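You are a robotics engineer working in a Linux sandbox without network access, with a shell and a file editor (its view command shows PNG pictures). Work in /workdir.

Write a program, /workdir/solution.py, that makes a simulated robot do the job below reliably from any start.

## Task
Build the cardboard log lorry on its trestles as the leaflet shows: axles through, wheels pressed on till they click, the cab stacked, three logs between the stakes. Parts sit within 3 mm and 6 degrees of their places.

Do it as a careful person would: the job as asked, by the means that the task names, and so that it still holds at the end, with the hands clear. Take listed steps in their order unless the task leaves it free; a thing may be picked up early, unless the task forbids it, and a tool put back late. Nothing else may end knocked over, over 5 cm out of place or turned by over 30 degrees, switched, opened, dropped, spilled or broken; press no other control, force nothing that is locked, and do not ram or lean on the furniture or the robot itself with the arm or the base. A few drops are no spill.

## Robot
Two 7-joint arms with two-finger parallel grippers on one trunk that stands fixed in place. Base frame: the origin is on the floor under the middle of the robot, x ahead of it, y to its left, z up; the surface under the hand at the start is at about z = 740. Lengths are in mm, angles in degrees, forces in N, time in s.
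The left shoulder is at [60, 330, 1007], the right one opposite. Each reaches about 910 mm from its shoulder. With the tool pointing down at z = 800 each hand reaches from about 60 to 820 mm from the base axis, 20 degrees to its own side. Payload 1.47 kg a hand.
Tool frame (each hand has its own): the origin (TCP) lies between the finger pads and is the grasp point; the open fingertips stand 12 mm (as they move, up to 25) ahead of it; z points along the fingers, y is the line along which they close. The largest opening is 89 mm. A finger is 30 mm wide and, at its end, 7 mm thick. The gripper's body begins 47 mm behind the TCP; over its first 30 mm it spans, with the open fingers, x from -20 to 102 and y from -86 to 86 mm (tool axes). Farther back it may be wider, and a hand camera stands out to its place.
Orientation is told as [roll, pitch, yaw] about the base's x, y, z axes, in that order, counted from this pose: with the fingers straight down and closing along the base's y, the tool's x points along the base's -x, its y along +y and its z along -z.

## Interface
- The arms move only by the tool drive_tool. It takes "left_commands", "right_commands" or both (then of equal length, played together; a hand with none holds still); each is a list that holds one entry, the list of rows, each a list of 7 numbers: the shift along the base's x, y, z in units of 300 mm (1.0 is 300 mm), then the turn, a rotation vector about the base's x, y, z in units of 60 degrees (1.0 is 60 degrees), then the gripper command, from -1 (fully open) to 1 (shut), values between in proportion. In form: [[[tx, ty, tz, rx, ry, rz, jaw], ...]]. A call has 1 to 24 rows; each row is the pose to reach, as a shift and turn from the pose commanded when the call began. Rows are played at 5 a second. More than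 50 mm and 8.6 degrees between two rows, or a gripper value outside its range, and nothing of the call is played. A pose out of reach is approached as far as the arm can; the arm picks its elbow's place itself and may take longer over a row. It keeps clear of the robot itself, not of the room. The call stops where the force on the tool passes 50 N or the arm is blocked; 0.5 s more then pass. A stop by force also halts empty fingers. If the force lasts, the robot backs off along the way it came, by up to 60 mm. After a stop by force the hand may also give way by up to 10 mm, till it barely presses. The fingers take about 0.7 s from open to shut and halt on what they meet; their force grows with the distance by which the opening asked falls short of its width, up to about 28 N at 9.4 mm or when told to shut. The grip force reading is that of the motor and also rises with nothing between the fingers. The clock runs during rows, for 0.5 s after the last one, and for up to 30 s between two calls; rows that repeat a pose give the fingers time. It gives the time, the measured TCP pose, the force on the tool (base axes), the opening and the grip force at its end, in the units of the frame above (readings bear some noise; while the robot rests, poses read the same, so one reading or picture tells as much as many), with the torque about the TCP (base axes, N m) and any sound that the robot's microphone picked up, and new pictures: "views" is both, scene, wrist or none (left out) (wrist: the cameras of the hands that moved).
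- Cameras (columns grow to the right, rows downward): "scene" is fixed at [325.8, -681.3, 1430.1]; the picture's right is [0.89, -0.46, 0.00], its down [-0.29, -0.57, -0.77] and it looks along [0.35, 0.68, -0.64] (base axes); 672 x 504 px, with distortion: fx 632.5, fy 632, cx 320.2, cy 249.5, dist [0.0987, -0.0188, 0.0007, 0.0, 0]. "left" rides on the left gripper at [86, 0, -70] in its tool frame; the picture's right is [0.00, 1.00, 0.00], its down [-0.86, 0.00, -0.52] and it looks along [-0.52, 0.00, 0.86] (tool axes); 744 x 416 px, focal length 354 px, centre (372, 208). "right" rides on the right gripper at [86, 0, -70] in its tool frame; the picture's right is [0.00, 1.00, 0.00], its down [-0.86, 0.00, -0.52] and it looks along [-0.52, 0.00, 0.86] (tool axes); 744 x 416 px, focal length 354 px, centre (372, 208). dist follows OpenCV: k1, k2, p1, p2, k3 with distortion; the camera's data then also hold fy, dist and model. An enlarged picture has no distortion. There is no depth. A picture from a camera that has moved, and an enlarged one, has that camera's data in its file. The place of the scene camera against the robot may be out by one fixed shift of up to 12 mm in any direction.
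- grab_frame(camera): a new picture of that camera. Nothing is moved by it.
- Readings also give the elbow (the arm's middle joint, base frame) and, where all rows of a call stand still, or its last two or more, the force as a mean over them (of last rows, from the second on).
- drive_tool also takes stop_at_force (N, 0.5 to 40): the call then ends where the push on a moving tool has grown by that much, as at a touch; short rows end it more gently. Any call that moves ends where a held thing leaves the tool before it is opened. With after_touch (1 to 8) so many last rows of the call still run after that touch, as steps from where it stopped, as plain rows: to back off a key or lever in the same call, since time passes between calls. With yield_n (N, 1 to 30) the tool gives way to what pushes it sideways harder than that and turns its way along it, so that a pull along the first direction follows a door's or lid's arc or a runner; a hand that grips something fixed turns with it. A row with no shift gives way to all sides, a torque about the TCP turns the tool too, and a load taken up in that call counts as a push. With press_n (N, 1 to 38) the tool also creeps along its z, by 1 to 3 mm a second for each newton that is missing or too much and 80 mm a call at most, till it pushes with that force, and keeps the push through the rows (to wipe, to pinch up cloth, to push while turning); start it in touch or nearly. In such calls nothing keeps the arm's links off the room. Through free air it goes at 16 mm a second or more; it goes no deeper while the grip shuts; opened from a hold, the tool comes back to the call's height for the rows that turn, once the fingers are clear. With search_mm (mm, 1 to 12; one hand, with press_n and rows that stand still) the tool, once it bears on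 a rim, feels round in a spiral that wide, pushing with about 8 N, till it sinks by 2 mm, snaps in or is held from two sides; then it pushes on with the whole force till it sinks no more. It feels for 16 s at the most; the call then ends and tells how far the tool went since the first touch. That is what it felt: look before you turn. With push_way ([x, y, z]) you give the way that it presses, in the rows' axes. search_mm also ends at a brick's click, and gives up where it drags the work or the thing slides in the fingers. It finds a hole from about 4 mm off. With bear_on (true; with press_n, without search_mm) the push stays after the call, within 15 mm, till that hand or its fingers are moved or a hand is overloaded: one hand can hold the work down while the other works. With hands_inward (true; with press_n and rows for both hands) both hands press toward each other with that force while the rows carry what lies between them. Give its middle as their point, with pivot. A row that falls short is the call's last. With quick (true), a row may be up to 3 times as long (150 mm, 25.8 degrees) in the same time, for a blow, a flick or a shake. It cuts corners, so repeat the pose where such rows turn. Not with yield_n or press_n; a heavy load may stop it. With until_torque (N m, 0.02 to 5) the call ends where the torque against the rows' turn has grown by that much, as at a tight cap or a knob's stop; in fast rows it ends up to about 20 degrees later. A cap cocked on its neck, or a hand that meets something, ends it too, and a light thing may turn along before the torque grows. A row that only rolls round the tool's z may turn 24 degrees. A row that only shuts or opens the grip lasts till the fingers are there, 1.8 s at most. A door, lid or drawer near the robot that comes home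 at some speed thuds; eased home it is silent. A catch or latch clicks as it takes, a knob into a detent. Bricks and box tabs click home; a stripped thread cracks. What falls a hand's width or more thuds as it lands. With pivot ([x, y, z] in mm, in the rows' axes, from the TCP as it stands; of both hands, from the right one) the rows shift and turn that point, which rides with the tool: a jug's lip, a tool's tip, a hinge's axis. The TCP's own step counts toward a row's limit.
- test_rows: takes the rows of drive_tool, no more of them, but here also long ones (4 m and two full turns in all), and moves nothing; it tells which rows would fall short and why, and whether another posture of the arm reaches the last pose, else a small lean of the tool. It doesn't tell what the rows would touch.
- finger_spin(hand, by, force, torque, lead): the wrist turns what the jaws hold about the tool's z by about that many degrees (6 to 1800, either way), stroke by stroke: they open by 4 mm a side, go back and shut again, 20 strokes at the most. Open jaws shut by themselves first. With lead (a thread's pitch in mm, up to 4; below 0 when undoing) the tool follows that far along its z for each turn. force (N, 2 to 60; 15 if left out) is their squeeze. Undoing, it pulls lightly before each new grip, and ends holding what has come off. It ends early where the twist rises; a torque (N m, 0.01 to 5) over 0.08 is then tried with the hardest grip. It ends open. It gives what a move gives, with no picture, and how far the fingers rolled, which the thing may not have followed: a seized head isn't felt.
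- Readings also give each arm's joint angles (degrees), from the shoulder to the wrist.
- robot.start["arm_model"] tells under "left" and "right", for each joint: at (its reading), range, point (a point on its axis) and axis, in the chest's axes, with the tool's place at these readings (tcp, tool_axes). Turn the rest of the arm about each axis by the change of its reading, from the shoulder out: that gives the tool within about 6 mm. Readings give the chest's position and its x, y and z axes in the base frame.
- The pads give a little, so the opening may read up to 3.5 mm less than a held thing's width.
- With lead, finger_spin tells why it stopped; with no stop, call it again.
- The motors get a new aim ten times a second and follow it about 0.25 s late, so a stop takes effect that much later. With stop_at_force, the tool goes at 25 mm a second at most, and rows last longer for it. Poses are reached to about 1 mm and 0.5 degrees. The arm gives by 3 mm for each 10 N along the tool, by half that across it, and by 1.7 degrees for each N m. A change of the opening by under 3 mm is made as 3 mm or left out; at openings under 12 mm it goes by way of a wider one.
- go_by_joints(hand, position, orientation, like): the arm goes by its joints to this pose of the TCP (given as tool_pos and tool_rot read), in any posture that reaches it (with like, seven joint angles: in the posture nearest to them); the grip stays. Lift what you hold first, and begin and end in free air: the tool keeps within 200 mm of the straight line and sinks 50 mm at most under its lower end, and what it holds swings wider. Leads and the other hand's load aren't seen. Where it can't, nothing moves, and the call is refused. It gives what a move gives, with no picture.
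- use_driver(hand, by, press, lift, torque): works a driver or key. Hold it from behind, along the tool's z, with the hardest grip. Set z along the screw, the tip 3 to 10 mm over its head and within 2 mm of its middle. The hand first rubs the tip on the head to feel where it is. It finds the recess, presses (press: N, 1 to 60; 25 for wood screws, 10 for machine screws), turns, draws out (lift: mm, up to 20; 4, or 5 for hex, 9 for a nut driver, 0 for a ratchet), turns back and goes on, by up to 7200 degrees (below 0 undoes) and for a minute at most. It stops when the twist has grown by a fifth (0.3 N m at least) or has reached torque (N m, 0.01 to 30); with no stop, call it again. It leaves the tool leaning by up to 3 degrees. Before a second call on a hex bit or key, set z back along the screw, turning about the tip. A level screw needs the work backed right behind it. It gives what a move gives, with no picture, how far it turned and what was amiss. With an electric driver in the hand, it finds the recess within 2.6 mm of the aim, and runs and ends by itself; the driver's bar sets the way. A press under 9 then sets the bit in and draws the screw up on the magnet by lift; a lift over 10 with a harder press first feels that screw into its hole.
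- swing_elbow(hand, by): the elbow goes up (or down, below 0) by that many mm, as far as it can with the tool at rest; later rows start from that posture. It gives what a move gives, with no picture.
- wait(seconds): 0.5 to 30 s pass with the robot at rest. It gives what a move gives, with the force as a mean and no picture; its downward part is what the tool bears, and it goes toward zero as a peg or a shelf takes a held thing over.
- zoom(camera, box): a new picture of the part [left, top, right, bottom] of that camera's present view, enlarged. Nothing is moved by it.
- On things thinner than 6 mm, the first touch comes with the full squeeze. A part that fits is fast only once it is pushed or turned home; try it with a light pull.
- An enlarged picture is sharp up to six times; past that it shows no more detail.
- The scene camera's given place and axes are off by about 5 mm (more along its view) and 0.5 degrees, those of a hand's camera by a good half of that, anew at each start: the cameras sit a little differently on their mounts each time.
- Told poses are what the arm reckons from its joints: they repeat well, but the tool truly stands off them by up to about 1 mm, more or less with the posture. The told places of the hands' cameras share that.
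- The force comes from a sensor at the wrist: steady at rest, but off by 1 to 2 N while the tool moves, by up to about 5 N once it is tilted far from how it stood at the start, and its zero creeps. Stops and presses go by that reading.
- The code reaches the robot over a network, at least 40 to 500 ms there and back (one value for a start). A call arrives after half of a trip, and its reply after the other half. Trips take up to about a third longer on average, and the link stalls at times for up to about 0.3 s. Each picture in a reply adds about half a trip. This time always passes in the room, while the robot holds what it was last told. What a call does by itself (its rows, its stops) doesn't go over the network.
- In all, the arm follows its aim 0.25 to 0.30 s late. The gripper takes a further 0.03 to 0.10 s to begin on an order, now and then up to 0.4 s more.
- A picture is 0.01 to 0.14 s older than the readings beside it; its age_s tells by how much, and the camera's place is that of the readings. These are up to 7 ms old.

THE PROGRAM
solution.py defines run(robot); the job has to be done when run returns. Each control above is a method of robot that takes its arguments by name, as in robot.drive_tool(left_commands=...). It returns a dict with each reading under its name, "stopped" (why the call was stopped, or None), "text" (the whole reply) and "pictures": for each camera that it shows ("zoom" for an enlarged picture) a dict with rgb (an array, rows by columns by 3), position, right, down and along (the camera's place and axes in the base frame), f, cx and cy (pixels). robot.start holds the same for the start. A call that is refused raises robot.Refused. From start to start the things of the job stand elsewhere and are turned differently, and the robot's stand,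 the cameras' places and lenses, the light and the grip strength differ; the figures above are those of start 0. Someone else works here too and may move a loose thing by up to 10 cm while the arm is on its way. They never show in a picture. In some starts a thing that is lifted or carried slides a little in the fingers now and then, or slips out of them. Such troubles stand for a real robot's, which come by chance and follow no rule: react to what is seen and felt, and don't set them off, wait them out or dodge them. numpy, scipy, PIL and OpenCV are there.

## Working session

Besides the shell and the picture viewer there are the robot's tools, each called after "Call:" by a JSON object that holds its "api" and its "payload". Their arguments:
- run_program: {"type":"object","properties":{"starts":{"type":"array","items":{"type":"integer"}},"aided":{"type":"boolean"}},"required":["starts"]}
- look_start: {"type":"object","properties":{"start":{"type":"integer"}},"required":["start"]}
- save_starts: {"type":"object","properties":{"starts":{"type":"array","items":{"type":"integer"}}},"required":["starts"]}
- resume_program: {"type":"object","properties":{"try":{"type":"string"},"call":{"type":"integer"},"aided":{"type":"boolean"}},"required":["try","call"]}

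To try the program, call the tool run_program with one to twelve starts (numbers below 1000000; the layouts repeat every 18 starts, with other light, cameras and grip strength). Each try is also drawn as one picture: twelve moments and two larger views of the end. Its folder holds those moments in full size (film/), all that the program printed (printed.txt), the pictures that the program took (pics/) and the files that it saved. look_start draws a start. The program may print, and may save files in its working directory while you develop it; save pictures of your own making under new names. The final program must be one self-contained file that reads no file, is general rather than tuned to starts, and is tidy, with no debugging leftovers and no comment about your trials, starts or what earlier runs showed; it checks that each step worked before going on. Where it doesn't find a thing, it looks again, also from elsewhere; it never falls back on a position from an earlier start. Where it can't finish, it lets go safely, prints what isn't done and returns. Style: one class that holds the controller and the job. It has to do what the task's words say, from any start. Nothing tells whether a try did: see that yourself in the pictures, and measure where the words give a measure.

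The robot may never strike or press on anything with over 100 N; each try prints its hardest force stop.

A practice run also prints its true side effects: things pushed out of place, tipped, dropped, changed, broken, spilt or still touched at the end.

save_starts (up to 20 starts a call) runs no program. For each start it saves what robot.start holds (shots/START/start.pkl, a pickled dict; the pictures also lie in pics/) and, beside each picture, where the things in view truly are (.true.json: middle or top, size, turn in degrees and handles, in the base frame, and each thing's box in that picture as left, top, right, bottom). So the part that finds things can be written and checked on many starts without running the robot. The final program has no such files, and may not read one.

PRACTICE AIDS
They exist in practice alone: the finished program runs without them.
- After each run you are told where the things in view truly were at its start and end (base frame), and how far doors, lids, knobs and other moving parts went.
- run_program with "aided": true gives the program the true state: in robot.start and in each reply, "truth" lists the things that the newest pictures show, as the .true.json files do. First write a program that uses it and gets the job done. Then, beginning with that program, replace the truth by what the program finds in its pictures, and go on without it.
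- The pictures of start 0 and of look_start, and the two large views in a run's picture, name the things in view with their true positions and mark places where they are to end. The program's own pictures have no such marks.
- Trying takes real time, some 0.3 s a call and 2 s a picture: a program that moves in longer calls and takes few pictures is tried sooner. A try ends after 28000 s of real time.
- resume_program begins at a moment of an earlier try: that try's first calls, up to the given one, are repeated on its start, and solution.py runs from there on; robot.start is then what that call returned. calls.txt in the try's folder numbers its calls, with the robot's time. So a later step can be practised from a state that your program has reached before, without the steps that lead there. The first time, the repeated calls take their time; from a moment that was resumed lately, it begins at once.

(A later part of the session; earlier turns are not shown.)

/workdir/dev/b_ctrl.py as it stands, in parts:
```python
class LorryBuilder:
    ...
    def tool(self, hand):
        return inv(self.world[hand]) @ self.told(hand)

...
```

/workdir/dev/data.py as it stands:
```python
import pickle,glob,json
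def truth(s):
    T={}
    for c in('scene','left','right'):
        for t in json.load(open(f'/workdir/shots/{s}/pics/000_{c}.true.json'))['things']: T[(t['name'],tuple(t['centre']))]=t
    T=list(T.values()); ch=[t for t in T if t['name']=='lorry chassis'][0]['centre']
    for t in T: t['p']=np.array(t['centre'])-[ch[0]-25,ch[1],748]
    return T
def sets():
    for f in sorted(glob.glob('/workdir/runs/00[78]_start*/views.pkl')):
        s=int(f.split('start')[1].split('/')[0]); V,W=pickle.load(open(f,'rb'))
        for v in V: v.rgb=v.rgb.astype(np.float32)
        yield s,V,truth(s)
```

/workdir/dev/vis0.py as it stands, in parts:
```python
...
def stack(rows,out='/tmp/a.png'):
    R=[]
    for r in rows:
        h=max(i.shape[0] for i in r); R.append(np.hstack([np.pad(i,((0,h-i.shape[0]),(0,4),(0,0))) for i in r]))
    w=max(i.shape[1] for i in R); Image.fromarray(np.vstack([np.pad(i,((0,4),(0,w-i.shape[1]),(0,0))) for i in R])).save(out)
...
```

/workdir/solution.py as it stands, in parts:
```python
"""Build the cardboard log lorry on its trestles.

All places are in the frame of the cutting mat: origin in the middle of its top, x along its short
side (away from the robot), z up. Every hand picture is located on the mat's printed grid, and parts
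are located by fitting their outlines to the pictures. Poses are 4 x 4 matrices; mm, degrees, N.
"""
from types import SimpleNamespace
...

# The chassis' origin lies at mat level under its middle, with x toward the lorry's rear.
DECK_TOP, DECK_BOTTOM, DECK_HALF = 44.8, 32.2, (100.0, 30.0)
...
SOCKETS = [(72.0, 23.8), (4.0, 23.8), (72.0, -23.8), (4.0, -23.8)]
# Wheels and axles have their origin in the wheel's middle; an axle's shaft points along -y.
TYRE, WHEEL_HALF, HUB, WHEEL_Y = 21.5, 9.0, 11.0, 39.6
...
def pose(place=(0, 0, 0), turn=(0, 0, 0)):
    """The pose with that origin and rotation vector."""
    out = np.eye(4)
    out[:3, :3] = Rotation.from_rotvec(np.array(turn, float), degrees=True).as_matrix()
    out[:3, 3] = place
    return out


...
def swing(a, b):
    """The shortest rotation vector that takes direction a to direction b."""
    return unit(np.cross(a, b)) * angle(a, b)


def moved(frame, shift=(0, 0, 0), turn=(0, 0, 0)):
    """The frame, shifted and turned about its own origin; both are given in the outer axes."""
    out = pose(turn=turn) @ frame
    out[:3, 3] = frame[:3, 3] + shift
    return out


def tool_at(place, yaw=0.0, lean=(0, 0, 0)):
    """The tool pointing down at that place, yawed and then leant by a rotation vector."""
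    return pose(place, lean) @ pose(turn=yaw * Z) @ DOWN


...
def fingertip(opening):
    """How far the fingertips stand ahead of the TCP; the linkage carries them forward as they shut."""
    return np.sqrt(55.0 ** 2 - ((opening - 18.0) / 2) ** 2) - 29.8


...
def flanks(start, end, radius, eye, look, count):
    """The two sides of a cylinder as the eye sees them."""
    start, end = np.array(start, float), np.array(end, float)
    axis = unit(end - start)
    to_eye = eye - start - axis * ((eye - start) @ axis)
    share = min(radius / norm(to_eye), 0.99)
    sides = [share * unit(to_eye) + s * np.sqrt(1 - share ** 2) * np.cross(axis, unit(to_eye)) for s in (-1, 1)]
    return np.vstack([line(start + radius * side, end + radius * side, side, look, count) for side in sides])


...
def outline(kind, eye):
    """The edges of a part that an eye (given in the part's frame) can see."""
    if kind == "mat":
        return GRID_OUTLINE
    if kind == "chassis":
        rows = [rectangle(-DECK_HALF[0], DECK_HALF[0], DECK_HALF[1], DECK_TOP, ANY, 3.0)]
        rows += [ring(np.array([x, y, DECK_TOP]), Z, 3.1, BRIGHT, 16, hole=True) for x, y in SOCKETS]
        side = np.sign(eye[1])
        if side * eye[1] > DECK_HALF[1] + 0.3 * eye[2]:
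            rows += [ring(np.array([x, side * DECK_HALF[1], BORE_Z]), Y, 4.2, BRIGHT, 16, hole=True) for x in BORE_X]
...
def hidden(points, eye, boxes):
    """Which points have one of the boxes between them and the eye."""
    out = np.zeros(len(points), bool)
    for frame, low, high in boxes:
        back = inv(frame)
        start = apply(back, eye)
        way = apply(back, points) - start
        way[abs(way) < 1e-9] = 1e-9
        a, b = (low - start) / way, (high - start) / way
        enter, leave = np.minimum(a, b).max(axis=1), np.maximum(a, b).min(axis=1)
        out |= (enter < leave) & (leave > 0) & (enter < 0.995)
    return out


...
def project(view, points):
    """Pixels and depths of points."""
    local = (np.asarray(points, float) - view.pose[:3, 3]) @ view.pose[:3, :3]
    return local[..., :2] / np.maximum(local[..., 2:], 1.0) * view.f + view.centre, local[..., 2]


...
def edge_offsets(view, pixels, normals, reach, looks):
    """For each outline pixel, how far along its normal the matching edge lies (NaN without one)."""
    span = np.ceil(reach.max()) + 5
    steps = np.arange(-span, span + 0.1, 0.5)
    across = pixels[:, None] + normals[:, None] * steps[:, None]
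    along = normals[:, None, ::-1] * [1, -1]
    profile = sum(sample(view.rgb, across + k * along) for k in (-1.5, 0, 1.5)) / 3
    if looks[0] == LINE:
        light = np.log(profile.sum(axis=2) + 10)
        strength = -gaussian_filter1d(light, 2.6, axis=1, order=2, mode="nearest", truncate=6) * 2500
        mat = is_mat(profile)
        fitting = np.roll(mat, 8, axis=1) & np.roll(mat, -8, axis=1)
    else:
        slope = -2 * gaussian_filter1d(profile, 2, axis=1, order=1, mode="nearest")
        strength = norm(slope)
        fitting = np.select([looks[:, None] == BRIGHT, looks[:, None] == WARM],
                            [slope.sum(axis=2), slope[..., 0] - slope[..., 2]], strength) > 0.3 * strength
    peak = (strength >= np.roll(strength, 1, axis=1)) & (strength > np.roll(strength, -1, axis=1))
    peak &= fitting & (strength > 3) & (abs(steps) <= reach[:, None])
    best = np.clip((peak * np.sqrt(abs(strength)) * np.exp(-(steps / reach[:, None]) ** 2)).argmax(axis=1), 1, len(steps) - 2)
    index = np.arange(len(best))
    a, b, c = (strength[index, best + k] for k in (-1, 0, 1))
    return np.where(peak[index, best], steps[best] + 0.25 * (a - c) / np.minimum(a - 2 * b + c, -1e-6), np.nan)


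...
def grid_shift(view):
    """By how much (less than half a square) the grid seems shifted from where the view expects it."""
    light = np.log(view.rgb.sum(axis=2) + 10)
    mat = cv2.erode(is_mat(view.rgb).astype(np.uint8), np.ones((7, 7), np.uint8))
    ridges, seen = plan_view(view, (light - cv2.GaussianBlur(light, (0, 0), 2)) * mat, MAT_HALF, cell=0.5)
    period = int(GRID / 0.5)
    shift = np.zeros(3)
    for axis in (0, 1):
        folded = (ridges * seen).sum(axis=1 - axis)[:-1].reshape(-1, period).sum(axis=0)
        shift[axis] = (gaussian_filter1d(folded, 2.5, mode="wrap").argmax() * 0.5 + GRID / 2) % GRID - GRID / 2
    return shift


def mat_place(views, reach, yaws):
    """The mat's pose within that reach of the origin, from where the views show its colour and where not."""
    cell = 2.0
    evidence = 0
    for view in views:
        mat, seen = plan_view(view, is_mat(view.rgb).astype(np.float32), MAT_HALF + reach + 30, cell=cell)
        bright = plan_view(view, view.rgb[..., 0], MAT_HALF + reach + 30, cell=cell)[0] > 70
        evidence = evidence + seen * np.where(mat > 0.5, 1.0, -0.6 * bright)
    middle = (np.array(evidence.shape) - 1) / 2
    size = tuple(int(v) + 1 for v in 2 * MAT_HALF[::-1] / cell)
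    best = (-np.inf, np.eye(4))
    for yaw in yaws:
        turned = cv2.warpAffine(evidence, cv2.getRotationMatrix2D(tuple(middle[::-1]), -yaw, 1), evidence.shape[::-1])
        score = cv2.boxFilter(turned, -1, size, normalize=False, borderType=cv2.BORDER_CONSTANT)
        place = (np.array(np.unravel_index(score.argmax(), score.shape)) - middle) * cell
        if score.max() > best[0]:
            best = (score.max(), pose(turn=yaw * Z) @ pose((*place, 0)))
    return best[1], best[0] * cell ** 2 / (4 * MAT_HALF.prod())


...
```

```bash
cd /workdir/dev; cp a_geom.py old_a_geom.py; cat > a_geom.py <<'E'
"""Build the cardboard log lorry on its trestles.

All places are in the frame of the cutting mat: origin in the middle of its top, x along its short
side (away from the robot), z up. Every hand picture is located on the mat's printed grid, and parts
are located by fitting their outlines to the pictures. Poses are 4 x 4 matrices; mm, degrees, N.
"""
from types import SimpleNamespace

import cv2
import numpy as np
from scipy.ndimage import gaussian_filter1d
from scipy.optimize import least_squares
from scipy.spatial.transform import Rotation

X, Y, Z = np.eye(3)
DOWN = np.diag([-1.0, 1.0, -1.0, 1.0])
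SIDE = {"left": 1, "right": -1}
OTHER = {"left": "right", "right": "left"}

TABLE_TOP, MAT_THICKNESS, MAT_HALF, GRID = 740.0, 8.0, np.array([150.0, 350.0]), 20.0

# The chassis' origin lies at mat level under its middle, with x toward the lorry's rear.
DECK_TOP, DECK_HALF = 44.8, (100.0, 30.0)
BORE_X, BORE_Z = (-62.0, 62.0), 23.2
DOWEL_X, DOWEL_Y, DOWEL_TOP = -52.0, 14.0, 95.8
SOCKETS, SOCKET_DEPTH = [(4.0, 23.8), (72.0, 23.8), (4.0, -23.8), (72.0, -23.8)], 12.0
LOG_X = 38.0
# Wheels and axles have their origin in the wheel's middle; an axle's shaft points along -y.
TYRE, WHEEL_HALF, HUB, WHEEL_Y = 21.5, 9.0, 11.0, 39.6
SHOULDER, AXLE_TIP = 70.2, 87.0
# Cab blocks have their origin on the underside between the holes: front, rear, half width, height.
BLOCKS = {"bonnet": (-46.0, 22.0, 28.0, 22.4), "window": (-20.0, 20.0, 26.0, 20.2), "roof": (-22.0, 22.0, 28.0, 9.0)}
# Stakes and logs have their origin in the middle and lie along y: radius, half length.
RODS = {"stake": (3.0, 25.0), "log": (10.0, 55.0)}
KIT = {"bonnet": 1, "roof": 1, "window": 1, "log": 3, "axle": 2, "wheel": 2, "stake": 4}

# The kit's colours in a picture that is balanced on the mat.
TEAL, BLUE, RED, WOOD, BROWN, WHITE, BLACK, YELLOW = range(8)
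PALETTE = np.array([(60, 135, 140), (54, 91, 110), (190, 65, 60), (180, 168, 116), (135, 112, 76), (216, 240, 226),
                    (38, 43, 46), (130, 130, 40)], np.float32)
MAIN_COLOUR = {"chassis": WOOD, "bonnet": RED, "window": WOOD, "roof": WHITE, "log": BROWN, "stake": WOOD,
               "wheel": BLACK, "axle": BLACK}
# What an outline looks like: a change of colour, the rim of a dark hole, a thin light line.
EDGE, HOLE, LINE = range(3)


# ---------------------------------------------------------------------------------------------- poses

def pose(place=(0, 0, 0), turn=(0, 0, 0)):
    """The pose with that origin and rotation vector."""
    out = np.eye(4)
    out[:3, :3] = cv2.Rodrigues(np.radians(np.array(turn, float)))[0]
    out[:3, 3] = place
    return out


def inv(frame):
    return np.linalg.inv(frame)


def apply(frame, points):
    return np.asarray(points, float) @ frame[:3, :3].T + frame[:3, 3]


def turn_of(frame):
    return Rotation.from_matrix(frame[:3, :3]).as_rotvec(degrees=True)


def heading(vector):
    return np.degrees(np.arctan2(vector[1], vector[0]))


def norm(vectors):
    return np.linalg.norm(vectors, axis=-1)


def unit(vectors):
    return vectors / np.maximum(norm(vectors), 1e-9)[..., None]


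def angle(a, b):
    return np.degrees(np.arccos(np.clip(unit(a) @ unit(b), -1, 1)))


def swing(a, b):
    """The shortest rotation vector that takes direction a to direction b."""
    return unit(np.cross(a, b)) * angle(a, b)


def moved(frame, shift=(0, 0, 0), turn=(0, 0, 0)):
    """The frame, shifted and turned about its own origin; both are given in the outer axes."""
    out = pose(turn=turn) @ frame
    out[:3, 3] = frame[:3, 3] + shift
    return out


def tool_at(place, yaw=0.0, lean=(0, 0, 0)):
    """The tool pointing down at that place, yawed and then leant by a rotation vector."""
    return pose(place, lean) @ pose(turn=yaw * Z) @ DOWN


def yaw_and_lean(tool):
    lean = swing(-Z, tool[:3, 2])
    return heading((pose(turn=-lean) @ tool @ DOWN)[:3, 0]), lean


def fingertip(opening):
    """How far the fingertips stand ahead of the TCP; the linkage carries them forward as they shut."""
    return np.sqrt(55.0 ** 2 - ((opening - 18.0) / 2) ** 2) - 29.8


def lattice(*axes):
    return np.stack(np.meshgrid(*axes, indexing="ij"), axis=-1).reshape(-1, len(axes))


# ---------------------------------------------------------------------------------------------- solids
# A box is (pose, low corner, high corner).

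def box(frame, low, high):
    return frame, np.minimum(low, high).astype(float), np.maximum(low, high).astype(float)


def part_boxes(kind, frame):
    if kind == "chassis":
        return ([box(frame, (-DECK_HALF[0], -DECK_HALF[1], 32), (*DECK_HALF, DECK_TOP))]
                + [box(frame, (x - 9, -DECK_HALF[1], 14), (x + 9, DECK_HALF[1], 32)) for x in BORE_X]
                + [box(frame, (s * 18, -35, 0), (s * 33, 35, 38)) for s in (-1, 1)]
                + [box(frame, (DOWEL_X - 3, s * DOWEL_Y - 3, DECK_TOP), (DOWEL_X + 3, s * DOWEL_Y + 3, DOWEL_TOP))
                   for s in (-1, 1)])
    if kind in BLOCKS:
        front, rear, half, height = BLOCKS[kind]
        return [box(frame, (front, -half, 0), (rear, half, height))]
    if kind in RODS:
        radius, half = RODS[kind]
        return [box(frame, (-radius, -half, -radius), (radius, half, radius))]
    wheel = box(frame, (-TYRE, -WHEEL_HALF, -TYRE), (TYRE, WHEEL_HALF, TYRE))
    return [wheel, box(frame, (-4, -AXLE_TIP, -4), (4, 0, 4))] if kind == "axle" else [wheel]


def finger_boxes(tool, opening):
    tip, gap = fingertip(opening), opening / 2
    return [box(tool, (-half, s * (gap + inner), z0), (half, s * (gap + outer), z1)) for s in (-1, 1)
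            for inner, outer, z0, z1, half in ((0, 7.5, tip - 12, tip, 15), (0, 13, tip - 40, tip - 12, 15),
                                               (2, 30, tip - 70, tip - 40, 17))]


def hand_boxes(tool, opening):
    """The fingers, the gripper's body, its camera, the box on its far side, and the wrist."""
    return finger_boxes(tool, opening) + [
        box(tool, (-22, -86, -77), (22, 86, -47)), box(tool, (22, -50, -95), (102, 50, -47)),
        box(tool, (-72, -30, -145), (0, 30, -95)), box(tool, (-46, -60, -300), (46, 60, -77))]


def skin(boxes):
    """Points all over the boxes, closer together on small ones."""
    clouds = []
    for frame, low, high in boxes:
        spacing = np.clip(np.sort(high - low)[1] / 3.5, 4, 25)
        points = lattice(*(np.linspace(a, b, int(np.ceil((b - a) / spacing)) + 1) for a, b in zip(low, high)))
        clouds.append(apply(frame, points[((points == low) | (points == high)).any(axis=1)]))
    return np.vstack(clouds)


def distances(points, boxes):
    """Each point's distance from the nearest box; below zero inside one."""
    out = np.full(points.shape[:-1], np.inf)
    for frame, low, high in boxes:
        beyond = abs((points - frame[:3, 3]) @ frame[:3, :3] - (low + high) / 2) - (high - low) / 2
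        out = np.minimum(out, norm(np.maximum(beyond, 0)) + np.minimum(beyond.max(axis=-1), 0))
    return out


def hidden(points, eye, boxes):
    """Which points have one of the boxes between them and the eye."""
    if not boxes:
        return np.zeros(len(points), bool)
    frames, low, high = (np.array(column) for column in zip(*boxes))
    start = (eye - frames[:, None, :3, 3]) @ frames[:, :3, :3]
    way = (points - eye) @ frames[:, :3, :3]
    way[abs(way) < 1e-9] = 1e-9
    a, b = (low[:, None] - start) / way, (high[:, None] - start) / way
    enter, leave = np.minimum(a, b).max(axis=2), np.maximum(a, b).min(axis=2)
    return ((enter < leave) & (leave > 0) & (enter < 0.99)).any(axis=0)


def middle_of(kind):
    _, low, high = part_boxes(kind, np.eye(4))[0]
    return (low + high) / 2


# ---------------------------------------------------------------------------------------------- outlines
# An outline is an array of rows: point (3), tangent (3), outward direction (3), look, colour inside.

def trace(points, tangents, outward, look, colour):
    return np.column_stack([*np.broadcast_arrays(points, tangents, outward), np.tile([look, colour], (len(points), 1))])


def line(start, end, outward, colour, count):
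    start, end = np.array(start, float), np.array(end, float)
    return trace(np.linspace(start, end, count), unit(end - start), outward, EDGE, colour)


def ring(centre, axis, radius, colour, count, look=EDGE):
    steps = np.linspace(0, 2 * np.pi, count, endpoint=False)[:, None]
    across = np.cross(axis, X)
    radial, tangents = np.cos(steps) * X + np.sin(steps) * across, np.cos(steps) * across - np.sin(steps) * X
    return trace(centre + radius * radial, tangents, -radial if look == HOLE else radial, look, colour)


def flanks(start, end, radius, eye, colour, count):
    """The two sides of a cylinder as the eye sees them."""
    axis = unit(end - start)
    to_eye = eye - start - axis * ((eye - start) @ axis)
    share = min(radius / max(norm(to_eye), 1e-9), 0.99)
    sides = [share * unit(to_eye) + s * np.sqrt(1 - share ** 2) * np.cross(axis, unit(to_eye)) for s in (-1, 1)]
    return np.vstack([line(start + radius * side, end + radius * side, side, colour, count) for side in sides])


def rod_end(centre, axis, radius, eye, colour, count, chamfer=(0.0, 0.0)):
    """The outer contour of a cylinder's end; the axis points out of it."""
    to_eye = unit(eye - centre)
    if -axis @ to_eye * np.hypot(*chamfer) > chamfer[1]:
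        rows = ring(centre - chamfer[1] * axis, axis, radius, colour, count)
    else:
        rows = ring(centre, axis, radius - chamfer[0], colour, count)
    away = rows[:, 6:9] @ unit(to_eye - axis * (axis @ to_eye)) * np.sign(axis @ to_eye)
    rows[:, 6:9] += axis
    return rows[away < (-0.6 if chamfer[0] else -0.2)]


def rim(x0, x1, half, z, colour, spacing):
    """A level rectangle without its rounded corners."""
    nx, ny = int((x1 - x0) / spacing), int(2 * half / spacing)
    return np.vstack([line((x0 + 4, s * half, z), (x1 - 4, s * half, z), s * Y, colour, nx) for s in (-1, 1)]
                     + [line((x, 4 - half, z), (x, half - 4, z), s * X, colour, ny) for x, s in ((x0, -1), (x1, 1))])


def grid_outline():
    reach = MAT_HALF - 12
    rows = []
    for across, along in ((0, 1), (1, 0)):
        steps = np.arange(-MAT_HALF[along], MAT_HALF[along], 4.0) + 2
        for at in np.arange(GRID - MAT_HALF[across], reach[across], GRID):
            points = at * np.eye(3)[across] + steps[abs(steps) < reach[along], None] * np.eye(3)[along]
            clear = abs(points[:, along] % GRID - GRID / 2) > 1
            rows.append(trace(points[clear], np.eye(3)[along], np.eye(3)[across], LINE, TEAL))
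    return np.vstack(rows)


GRID_OUTLINE = grid_outline()


def chassis_outline(eye):
    rows = [rim(-DECK_HALF[0], DECK_HALF[0], DECK_HALF[1], DECK_TOP, WOOD, 3.0)]
    rows += [ring(np.array([x, y, DECK_TOP]), Z, 3.1, WOOD, 16, HOLE) for x, y in SOCKETS]
    feet = [np.array([DOWEL_X, s * DOWEL_Y, DECK_TOP]) for s in (-1, 1)]
    return np.vstack(rows + [flanks(foot + 20 * Z, foot + 47 * Z, 3.0, eye, WOOD, 10) for foot in feet])


def block_outline(kind, eye):
    front, rear, half, height = BLOCKS[kind]
    rows = []
    for z, out in ((height, Z), (0.0, -Z)):
        edges = rim(front, rear, half, z, MAIN_COLOUR[kind], 2.5)
        if (eye[2] - z) * out[2] > 0:
            rows += [edges] + [ring(np.array([0, s * DOWEL_Y, z]), Z, 3.3, MAIN_COLOUR[kind], 20, HOLE) for s in (-1, 1)]
        elif kind != "roof":
            edges = edges[(unit(eye - edges[:, :3]) * edges[:, 6:9]).sum(axis=1) > 0.2][::2]
            edges[:, 6:9], edges[:, 10] = out, BLUE if kind == "window" else RED
            rows.append(edges)
    return np.vstack(rows + [np.zeros((0, 11))])


def wheel_outline(kind, eye):
    rows = [flanks(-7 * Y, 7 * Y, TYRE, eye, BLACK, 6)]
    rows += [rod_end(s * WHEEL_HALF * Y, s * Y, TYRE - 0.2, eye, BLACK, 36) for s in (-1, 1)]
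    face = np.sign(eye[1]) * WHEEL_HALF * Y
    if unit(eye - face)[1] * np.sign(eye[1]) > 0.3:
        rows.append(ring(face, Y, HUB, YELLOW, 36))
        if kind == "wheel":
            rows.append(ring(face, Y, 2.65, YELLOW, 12, HOLE))
    if kind == "axle":
        shaft = np.vstack([flanks(-(WHEEL_HALF + 8) * Y, (2 - SHOULDER) * Y, 4.0, eye, WOOD, 24),
                           flanks(-(SHOULDER + 3) * Y, (2.5 - AXLE_TIP) * Y, 2.5, eye, WOOD, 10),
                           rod_end(-AXLE_TIP * Y, -Y, 2.5, eye, WOOD, 24, (1.1, 1.7))])
        rows.append(shaft[~hidden(shaft[:, :3], eye, part_boxes("wheel", np.eye(4)))])
    return np.vstack(rows)


def outline(kind, eye):
    """The edges of a part that an eye (given in the part's frame) can see."""
    if kind == "mat":
        return GRID_OUTLINE
    if kind == "chassis":
        return chassis_outline(eye)
    if kind in BLOCKS:
        return block_outline(kind, eye)
    if kind not in RODS:
        return wheel_outline(kind, eye)
    (radius, half), colour = RODS[kind], MAIN_COLOUR[kind]
    chamfer = (1.1, 1.7) if kind == "stake" else (0.0, 0.0)
    return np.vstack([flanks((3 - half) * Y, (half - 3) * Y, radius, eye, colour, 22)]
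                     + [rod_end(s * half * Y, s * Y, radius, eye, colour, 24, chamfer) for s in (-1, 1)])


# ---------------------------------------------------------------------------------------------- pictures
# A view holds a picture (rgb), its camera's pose, focal length (f) and centre, and the hands' boxes (blockers).

def project(view, points):
    """Pixels and depths of points."""
    local = (np.asarray(points, float) - view.pose[:3, 3]) @ view.pose[:3, :3]
    return local[..., :2] / np.maximum(local[..., 2:], 1.0) * view.f + view.centre, local[..., 2]


def sample(image, pixels, method=cv2.INTER_LINEAR):
    pixels = pixels.astype(np.float32)
    return cv2.remap(image, pixels[..., 0], pixels[..., 1], method, borderMode=cv2.BORDER_REPLICATE)


def in_picture(view, points, margin=3):
    pixels, depth = project(view, points)
    size = np.array(view.rgb.shape[1::-1])
    return (depth > 20) & (pixels > margin).all(axis=-1) & (pixels < size - 1 - margin).all(axis=-1)


def is_mat(rgb):
    r, g, b = np.moveaxis(rgb, -1, 0)
    return (g > 1.2 * r) & (b > 1.2 * r) & (b < 1.3 * g) & (g > 35)


def colours_of(rgb):
    """The palette entry that is nearest to each pixel."""
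    def features(values):
        r, g, b = np.moveaxis(np.log(values + 15), -1, 0)
        return np.stack([(g - r) / 0.05, (b - g) / 0.05, np.maximum(r, g) / 0.3], axis=-1)

    mat = is_mat(rgb)
    gain = PALETTE[TEAL] / np.median(rgb[mat], axis=0) if mat.sum() > 2000 else 1.0
    pixels = features(cv2.GaussianBlur(rgb, (0, 0), 0.6) * gain)
    return np.argmin([norm(pixels - entry) for entry in features(PALETTE)], axis=0).astype(np.uint8)


def visible_outline(view, kind, part, others=()):
    """The outline's points in sight: places, pixels, outward normals in the picture, depths, rows."""
    eye = view.pose[:3, 3]
    rows = outline(kind, apply(inv(part), eye))
    points = apply(part, rows[:, :3])
    keep = in_picture(view, points)
    keep[keep] = ~hidden(points[keep], eye, view.blockers + list(others))
    rows, points = rows[keep], points[keep]
    pixels, depth = project(view, points)
    tangents, outward = (project(view, points + 0.1 * rows[:, k:k + 3] @ part[:3, :3].T)[0] - pixels for k in (3, 6))
    normals = unit(tangents)[:, ::-1] * [1, -1]
    normals *= np.where((normals * outward).sum(axis=1) < 0, -1, 1)[:, None]
    return points, pixels, normals, depth, rows


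def edge_offsets(view, pixels, normals, reach, looks):
    """For each outline pixel, how far along its normal the matching edge lies (NaN without one)."""
    span = np.ceil(reach.max()) + 5
    steps = np.arange(-span, span + 0.1, 0.5)
    across = pixels[:, None] + normals[:, None] * steps[:, None]
    along = normals[:, None, ::-1] * [1, -1]
    profile = sum(sample(view.rgb, across + k * along) for k in (-1.5, 0, 1.5)) / 3
    mat = is_mat(profile)
    if looks[0] == LINE:
        light = np.log(profile.sum(axis=2) + 10)
        strength = -gaussian_filter1d(light, 2.6, axis=1, order=2, mode="nearest", truncate=6) * 2500
        fitting = np.roll(mat, 8, axis=1) & np.roll(mat, -8, axis=1)
    else:
        slope = -2 * gaussian_filter1d(profile, 2, axis=1, order=1, mode="nearest")
        strength = norm(slope)
        fitting = (looks[:, None] == EDGE) | (slope.sum(axis=2) > 0.3 * strength)
        fitting &= ~(np.roll(mat, 4, axis=1) & np.roll(mat, -4, axis=1)
                     & (np.roll(profile[..., 2] / (profile[..., 1] + 1), 4, axis=1) < 1.2))
    peak = (strength >= np.roll(strength, 1, axis=1)) & (strength > np.roll(strength, -1, axis=1))
    peak &= fitting & (strength > 3) & (abs(steps) <= reach[:, None])
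    best = (peak * np.sqrt(abs(strength)) * np.exp(-(steps / reach[:, None]) ** 2)).argmax(axis=1).clip(1, len(steps) - 2)
    index = np.arange(len(best))
    a, b, c = (strength[index, best + k] for k in (-1, 0, 1))
    return np.where(peak[index, best], steps[best] + 0.25 * (a - c) / np.minimum(a - 2 * b + c, -1e-6), np.nan)


def fit(views, kind, guess, spread, axes=np.eye(4), others=(), squash=None, reaches=(2.5, 1.5, 0.8, 0.5, 0.5)):
    """Fit a part's outline to the views; `others` are boxes that may hide it.

    The pose may leave the guess by about `spread` (three shifts, three turns, along `axes`). A gripped
    part may be narrower along the y of those axes, by about the share `squash`.
    Returns the pose, the share of the outline in sight that lies on edges, and the number of such points.
    """
    to_axes = np.eye(7)
    to_axes[:6, :6] = np.kron(np.eye(2), axes[:3, :3].T)
    stiffness = to_axes.T @ np.diag(1 / np.square([*spread, 1e-6 if squash is None else 0.05])) @ to_axes
    jaw = axes[:3, 1]
    change, part, matched, total = np.zeros(7), guess, 0, 1
    for reach in reaches:
        shape = part
        if squash is not None:
            middle = apply(part, middle_of(kind))
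            narrow = np.eye(4)
            narrow[:3] -= (squash + change[6]) * np.outer(jaw, [*jaw, -jaw @ middle])
            shape = narrow @ part
        slopes, gaps, blurs = [], [], []
        total = 0
        for view in views:
            points, pixels, normals, depth, rows = visible_outline(view, kind, shape, others)
            if len(points) == 0:
                continue
            total += len(points)
            scale = view.f / depth
            offsets = edge_offsets(view, pixels, normals, np.maximum(reach * scale, 1.8), rows[:, 9])
            pull = np.column_stack([normals, -(normals * (pixels - view.centre)).sum(axis=1) / view.f]) @ view.pose[:3, :3].T
            squeeze = np.zeros(len(points)) if squash is None else (pull @ jaw) * ((middle - points) @ jaw)
            found = np.isfinite(offsets)
            slopes.append(np.column_stack([pull, np.radians(np.cross(points - part[:3, 3], pull)), squeeze])[found])
            gaps.append((offsets / scale)[found])
            blurs.append(np.hypot(0.2 * reach, 0.35 / scale)[found])
        if total == 0:
            return guess, 0.0, 0
        slopes, gaps, blurs = np.vstack(slopes), np.concatenate(gaps), np.concatenate(blurs)
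        step = np.zeros(7)
        for softness in (4, 2, 1, 1, 1, 1):
            misses = (gaps - slopes @ step) / blurs
            weights = 0.25 / blurs ** 2 / (1 + (misses / softness) ** 2) ** 1.5
            step = np.linalg.solve((slopes.T * weights) @ slopes + stiffness,
                                   slopes.T @ (weights * gaps) - stiffness @ change)
        change += step
        part = moved(part, step[:3], step[3:6])
        matched = int((abs(misses) < 2).sum())
    return part, matched / total, matched


def likeness(views, kind, part, shifts, slack, others=()):
    """For each shift of the part, the share of its outline with its colour inside and another outside.

    Also returns the number of outline points in sight.
    """
    hits, total = np.zeros(len(shifts)), 0
    for view in views:
        points, _, normals, depth, rows = visible_outline(view, kind, part, others)
        if len(points) > 1:
            pixels = project(view, points[::2] + shifts[:, None])[0]
            probe = (normals * (slack * view.f / depth)[:, None])[::2]
            own = sample(view.colours, pixels - probe, cv2.INTER_NEAREST) == rows[::2, 10]
            contrast = abs(sample(view.rgb, pixels - probe) - sample(view.rgb, pixels + probe)).sum(axis=2)
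            hits += (own * np.minimum(contrast / 60, 1)).sum(axis=1)
            total += len(probe)
    return hits / max(total, 20), 2 * total


def resting_poses(kind):
    """The ways in which a part can rest on level ground, the likelier first, each with its distinct yaws."""
    half, full = np.arange(0, 180, 6), np.arange(0, 360, 6)
    if kind == "chassis":
        return [(np.eye(4), full)]
    if kind == "axle":
        return [(pose(TYRE * Z), full), (pose(23 * Z, 13.7 * X), full), (pose(WHEEL_HALF * Z, -90 * X), [0])]
    if kind == "wheel":
        return [(pose(TYRE * Z), half), (pose(WHEEL_HALF * Z, 90 * X), [0])]
    if kind in RODS:
        radius, length = RODS[kind]
        rests = [(pose(1.15 * radius * Z), np.arange(0, 180, 4)), (pose(length * Z, 90 * X), [0])]
        return rests if kind == "log" else rests[::-1]
    _, low, high = part_boxes(kind, np.eye(4))[0]
    turns = [0 * X] if kind == "roof" else [0 * X, 90 * X, 90 * Y, -90 * Y]
    return [(pose(abs(apply(pose(turn=turn), high - low)[2]) / 2 * Z, turn) @ pose(-middle_of(kind)),
             full if kind == "bonnet" or turn.any() else half) for turn in turns]


def likely_places(views, kind, height, step):
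    """Places on and round the mat where most views show the part's colour at that height."""
    places = lattice(*(np.arange(-half, half, step) for half in MAT_HALF + 70), [height])
    votes = sights = 0
    mark = False
    for view in views:
        seen = in_picture(view, places)
        seen[seen] = ~hidden(places[seen], view.pose[:3, 3], view.blockers)
        colours = view.colours[tuple(project(view, places[seen])[0].round().astype(int).T[::-1])]
        shown = np.full(len(places), -1)
        shown[seen] = colours
        own = {"window": [WOOD, BLUE, RED], "wheel": [BLACK, YELLOW], "axle": [BLACK, YELLOW]}.get(kind, [MAIN_COLOUR[kind]])
        votes, sights = votes + np.isin(shown, own), sights + seen
        mark = mark | (shown == (BLUE if kind == "window" else TEAL))
    likely = (votes >= 0.7 * sights) & (sights >= min(2, len(views)))
    if MAIN_COLOUR[kind] == WOOD:
        mark = mark.reshape(len(np.unique(places[:, 0])), -1).astype(np.uint8)
        if kind == "window":
            mark = cv2.erode(mark, np.ones((2, 2), np.uint8))
        likely &= cv2.dilate(mark, np.ones((int(60 / step) | 1,) * 2, np.uint8)).ravel() > 0
    return places[likely]


def candidates(views, kind, rest, yaws, others):
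    """The poses, best first, in which a part resting that way may stand in the views."""
    slack = 1.5 if kind == "stake" else 3.0
    middle = apply(rest, middle_of(kind))
    places = likely_places(views, kind, middle[2], 1.2 * slack)
    places = places[distances(places, others) > 0]
    tiles = np.unique(places[:, :2] // 36, axis=0, return_inverse=True)[1].ravel()
    found = []
    for tile in range(tiles.max(initial=-1) + 1):
        group = places[tiles == tile]
        centre = group.mean(axis=0)
        near = [view for view in views if in_picture(view, centre)]
        best = (0.0, None)
        for yaw in yaws:
            part = pose(centre, yaw * Z) @ pose(-middle) @ rest
            scores = likeness(near, kind, part, group - centre, slack)[0]
            if scores.max() > best[0]:
                best = (scores.max(), moved(part, group[scores.argmax()] - centre))
        if best[0] > 0.25:
            found.append(best)
    return [part for _, part in sorted(found, key=lambda entry: -entry[0])]


def find(views, kind, count, others, rests):
    """Up to that many parts of a kind, outside the boxes of the other things."""
    found = []
    for rest, yaws in rests:
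        fits = []
        for guess in candidates(views, kind, rest, yaws, others)[:2 * count + 2]:
            part = fit(views, kind, guess, (8, 8, 6, 8, 8, 8), others=others, reaches=(6, 4, 3, 2, 1.2, 0.8))[0]
            score, points = likeness(views, kind, part, np.zeros((1, 3)), 1.5, others)
            fits.append((score[0] * (points > 60), part))
        for score, part in sorted(fits, key=lambda entry: -entry[0]):
            taken = list(others) + [solid for known in found for solid in part_boxes(kind, known)]
            if score > 0.55 and distances(apply(part, [middle_of(kind)]), taken)[0] > 1:
                found.append(part)
            if len(found) == count:
                return found
    return found


def plan_view(view, image, half, cell):
    """An image laid onto the mat's plane (rows along x), with the cells in sight."""
    xs, ys = (np.arange(-h, h + cell / 2, cell) for h in half)
    points = lattice(xs, ys, [0.0]).reshape(len(xs), len(ys), 3)
    return sample(image, project(view, points)[0]), in_picture(view, points)


def grid_shift(view):
    """By how much (less than half a square) the grid seems shifted from where the view expects it."""
    light = np.log(view.rgb.sum(axis=2) + 10)
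    mat = cv2.erode(is_mat(view.rgb).astype(np.uint8), np.ones((7, 7), np.uint8))
    ridges, seen = plan_view(view, (light - cv2.GaussianBlur(light, (0, 0), 2)) * mat, MAT_HALF, 0.5)
    period = int(GRID / 0.5)
    shift = np.zeros(3)
    for axis in (0, 1):
        folded = (ridges * seen).sum(axis=1 - axis)[:-1].reshape(-1, period).sum(axis=0)
        shift[axis] = (gaussian_filter1d(folded, 2.5, mode="wrap").argmax() * 0.5 + GRID / 2) % GRID - GRID / 2
    return shift


def mat_place(views, reach, yaws):
    """The mat's pose within that reach of the origin, from where the views show its colour and where not."""
    cell = 2.0
    evidence = 0
    for view in views:
        mat, seen = plan_view(view, is_mat(view.rgb).astype(np.float32), MAT_HALF + reach + 30, cell)
        bright = plan_view(view, view.rgb[..., 0], MAT_HALF + reach + 30, cell)[0] > 70
        evidence = evidence + seen * np.where(mat > 0.5, 1.0, -0.6 * bright)
    middle = (np.array(evidence.shape) - 1) / 2
    size = tuple(int(v) + 1 for v in 2 * MAT_HALF[::-1] / cell)
    best = (-np.inf, np.eye(4))
    for yaw in yaws:
        turned = cv2.warpAffine(evidence, cv2.getRotationMatrix2D(tuple(middle[::-1]), -yaw, 1), evidence.shape[::-1])
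        score = cv2.boxFilter(turned, -1, size, normalize=False, borderType=cv2.BORDER_CONSTANT)
        place = (np.array(np.unravel_index(score.argmax(), score.shape)) - middle) * cell
        if score.max() > best[0]:
            best = (score.max(), pose(turn=yaw * Z) @ pose((*place, 0)))
    return best[1], best[0] * cell ** 2 / (4 * MAT_HALF.prod())
E
cat > t_find.py <<'E'
exec(open('a_geom.py').read()); exec(open('data.py').read())
import time,sys
np.set_printoptions(precision=1,suppress=True,linewidth=200)
NAME={'chassis':'lorry chassis','bonnet':'bonnet','window':'window block','roof':'cab roof','log':'log','axle':'wheel axle','wheel':'wheel','stake':'stake'}
for s,V,T in sets():
    if len(sys.argv)>1 and str(s) not in sys.argv[1:]: continue
    for v in V: v.colours=colours_of(v.rgb)
    cv2.imwrite('/tmp/c.png',np.vstack([np.hstack([PALETTE[v.colours].astype(np.uint8) for v in V[k:k+2]]) for k in (0,4,6)])[...,::-1])
    others=[]; out=f'{s}:'
    for kind,n in [('chassis',1)]+list(KIT.items()):
        t=time.time(); rests=resting_poses(kind)[:1]
        if kind=='roof': rests=[(pose(6*Z)@rests[0][0],rests[0][1])]
        F=find(V,kind,n,others,rests); out+=f'\n  {kind} {len(F)}/{n} {time.time()-t:.1f}s'
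        for p in F:
            c=apply(p,{'axle':-39*Y,'chassis':55*Z}.get(kind,middle_of(kind)))
            e=min((c-t['p'] for t in T if t['name']==NAME[kind]),key=norm)
            out+=' e%.1f L%.2f'%(norm(e),likeness(V,kind,p,np.zeros((1,3)),1.5,others)[0][0])
            if kind in BLOCKS: out+=' tilt %.1f/%d yaw %.0f/%d'%(angle(p[:3,2],Z),[t for t in T if t['name']==NAME[kind]][0]['tilt'],heading(p[:3,0]),[t for t in T if t['name']==NAME[kind]][0]['yaw']+90)
        for p in F: others+=part_boxes(kind,p)
    print(out)
E
python3 t_find.py 2
```

```text
2:
  chassis 1/1 49.5s e0.1 L0.64
  bonnet 0/1 2.9s
  roof 0/1 4.2s
  window 0/1 10.0s
  log 3/3 2.7s e0.1 L0.81 e0.1 L0.76 e0.1 L0.65
  axle 2/2 5.7s e0.3 L0.89 e0.3 L0.88
  wheel 0/2 1.8s
  stake 0/4 1.6s
```

View /tmp/c.png

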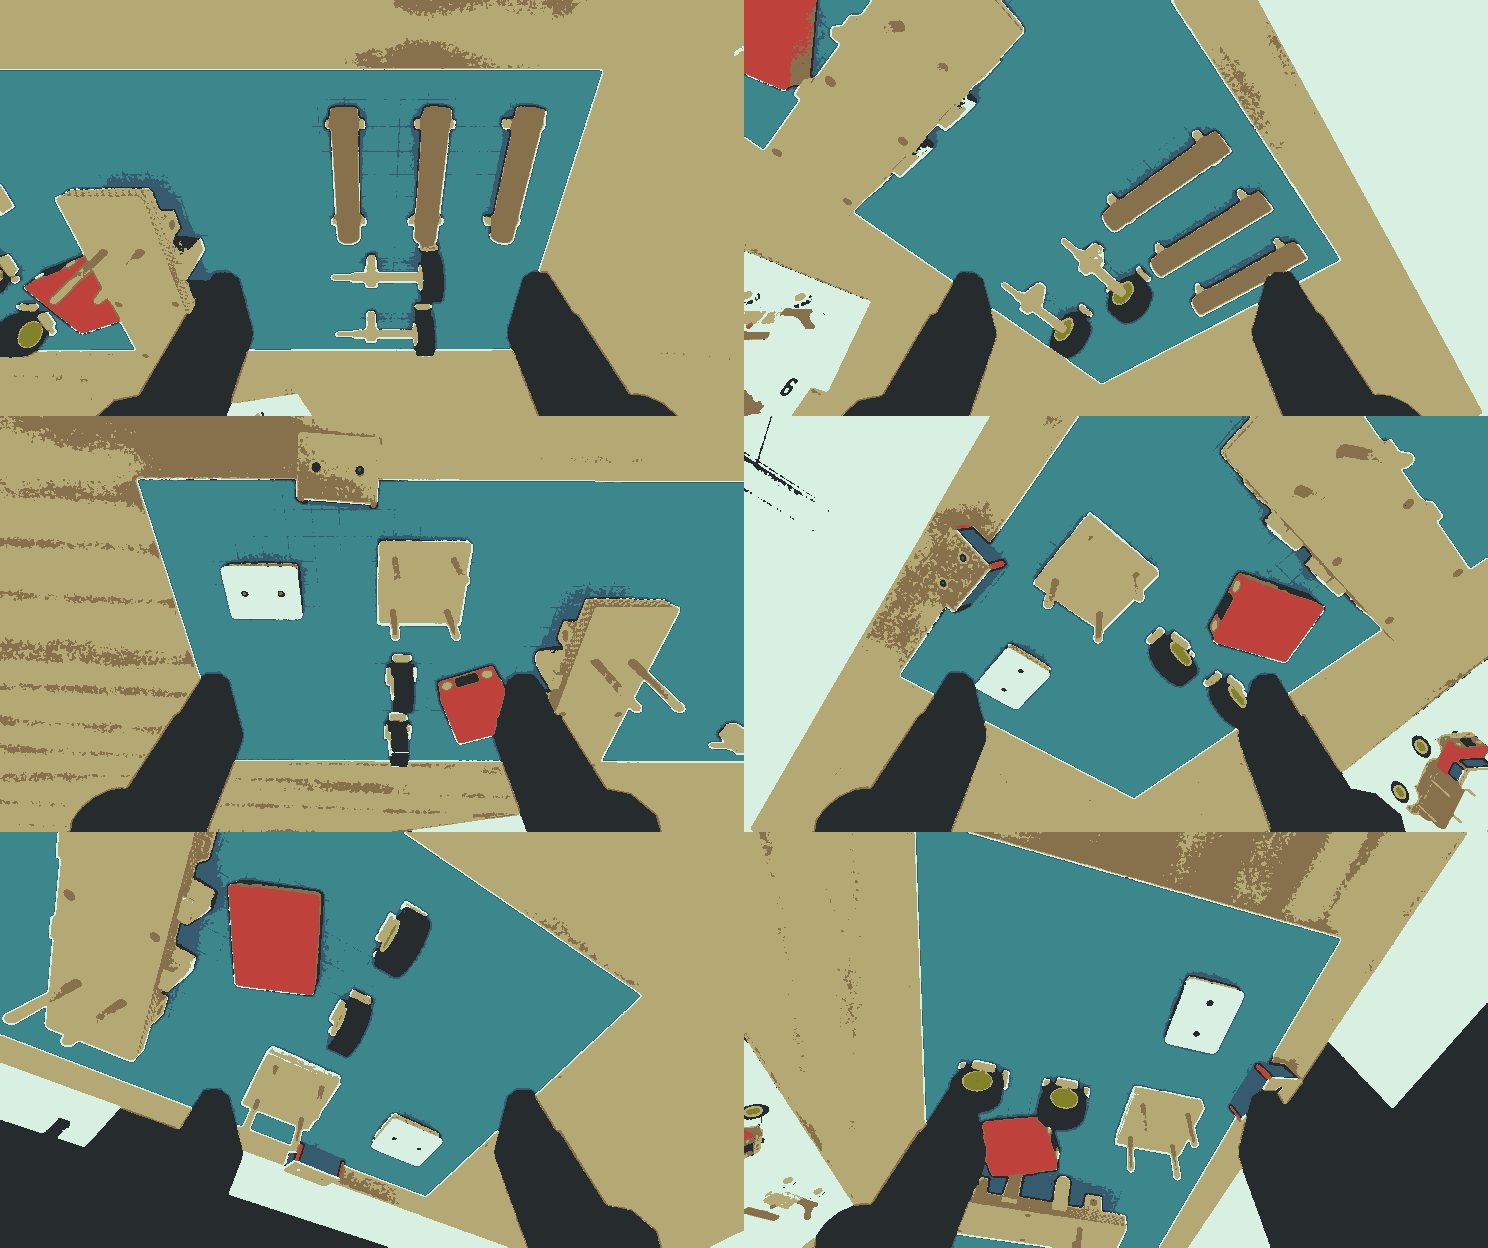

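```bash
cd /workdir/dev; cat >> data.py <<'E'
def true_parts(T):
    out=[]
    for t in T:
        k={'lorry chassis':'chassis','bonnet':'bonnet','window block':'window','cab roof':'roof','log':'log','wheel axle':'axle','wheel':'wheel','stake':'stake'}.get(t['name'])
        if k=='chassis': P=pose((25,0,0))
        elif k in BLOCKS: P=pose(t['p'],(0,0,t['yaw']+90))@pose(-middle_of(k))
        elif k=='axle': P=pose(t['p']+[0,39.3,-.3])
        elif k=='wheel': P=pose(t['p']-[0,0,.4])
        elif k=='log': P=pose(t['p'],90*Z)
        elif k=='stake': P=pose(t['p'],90*X)
        else: continue
        out.append((k,P))
    return out
def draw(V,parts,name):
    ims=[]
    for v in V:
        im=v.rgb.astype(np.uint8).copy()
        for k,P in parts:
            for u in visible_outline(v,k,P)[1]: cv2.circle(im,(int(round(u[0])),int(round(u[1]))),0,(255,0,255),-1)
        ims.append(im)
    cv2.imwrite(name,np.vstack([np.hstack(ims[k:k+2]) for k in range(0,len(ims),2)])[...,::-1])
E
cat > t_l.py <<'E'
exec(open('a_geom.py').read()); exec(open('data.py').read())
np.set_printoptions(precision=2,suppress=True,linewidth=200)
for s,V,T in sets():
    for v in V: v.colours=colours_of(v.rgb)
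    P=true_parts(T)
    print(s,'chassis',np.array([likeness([v],'chassis',pose((25,0,0)),np.zeros((1,3)),1.5)[0][0] for v in V]))
    if s==2: draw(V[4:],P,'/tmp/c.png')
E
python3 t_l.py
```

```text
0 chassis [0.95 0.89 0.95 1.   0.83 0.89 0.97 0.98]
5 chassis [0.92 0.92 0.91 0.91 0.95 0.92 0.95 0.92]
13 chassis [0.96 0.93 0.95 0.99 0.97 0.94 0.98 0.89]
15 chassis [0.87 0.84 0.95 0.97 0.93 0.9  0.9  0.9 ]
16 chassis [0.95 0.87 0.95 1.   0.95 0.88 0.98 0.93]
2 chassis [0.93 0.86 0.95 0.84 0.17 0.85 0.17 0.2 ]
6 chassis [0.92 0.86 0.95 0.95 0.95 0.9  0.96 0.98]
8 chassis [0.96 0.88 0.92 0.94 0.96 0.86 0.96 0.95]
```

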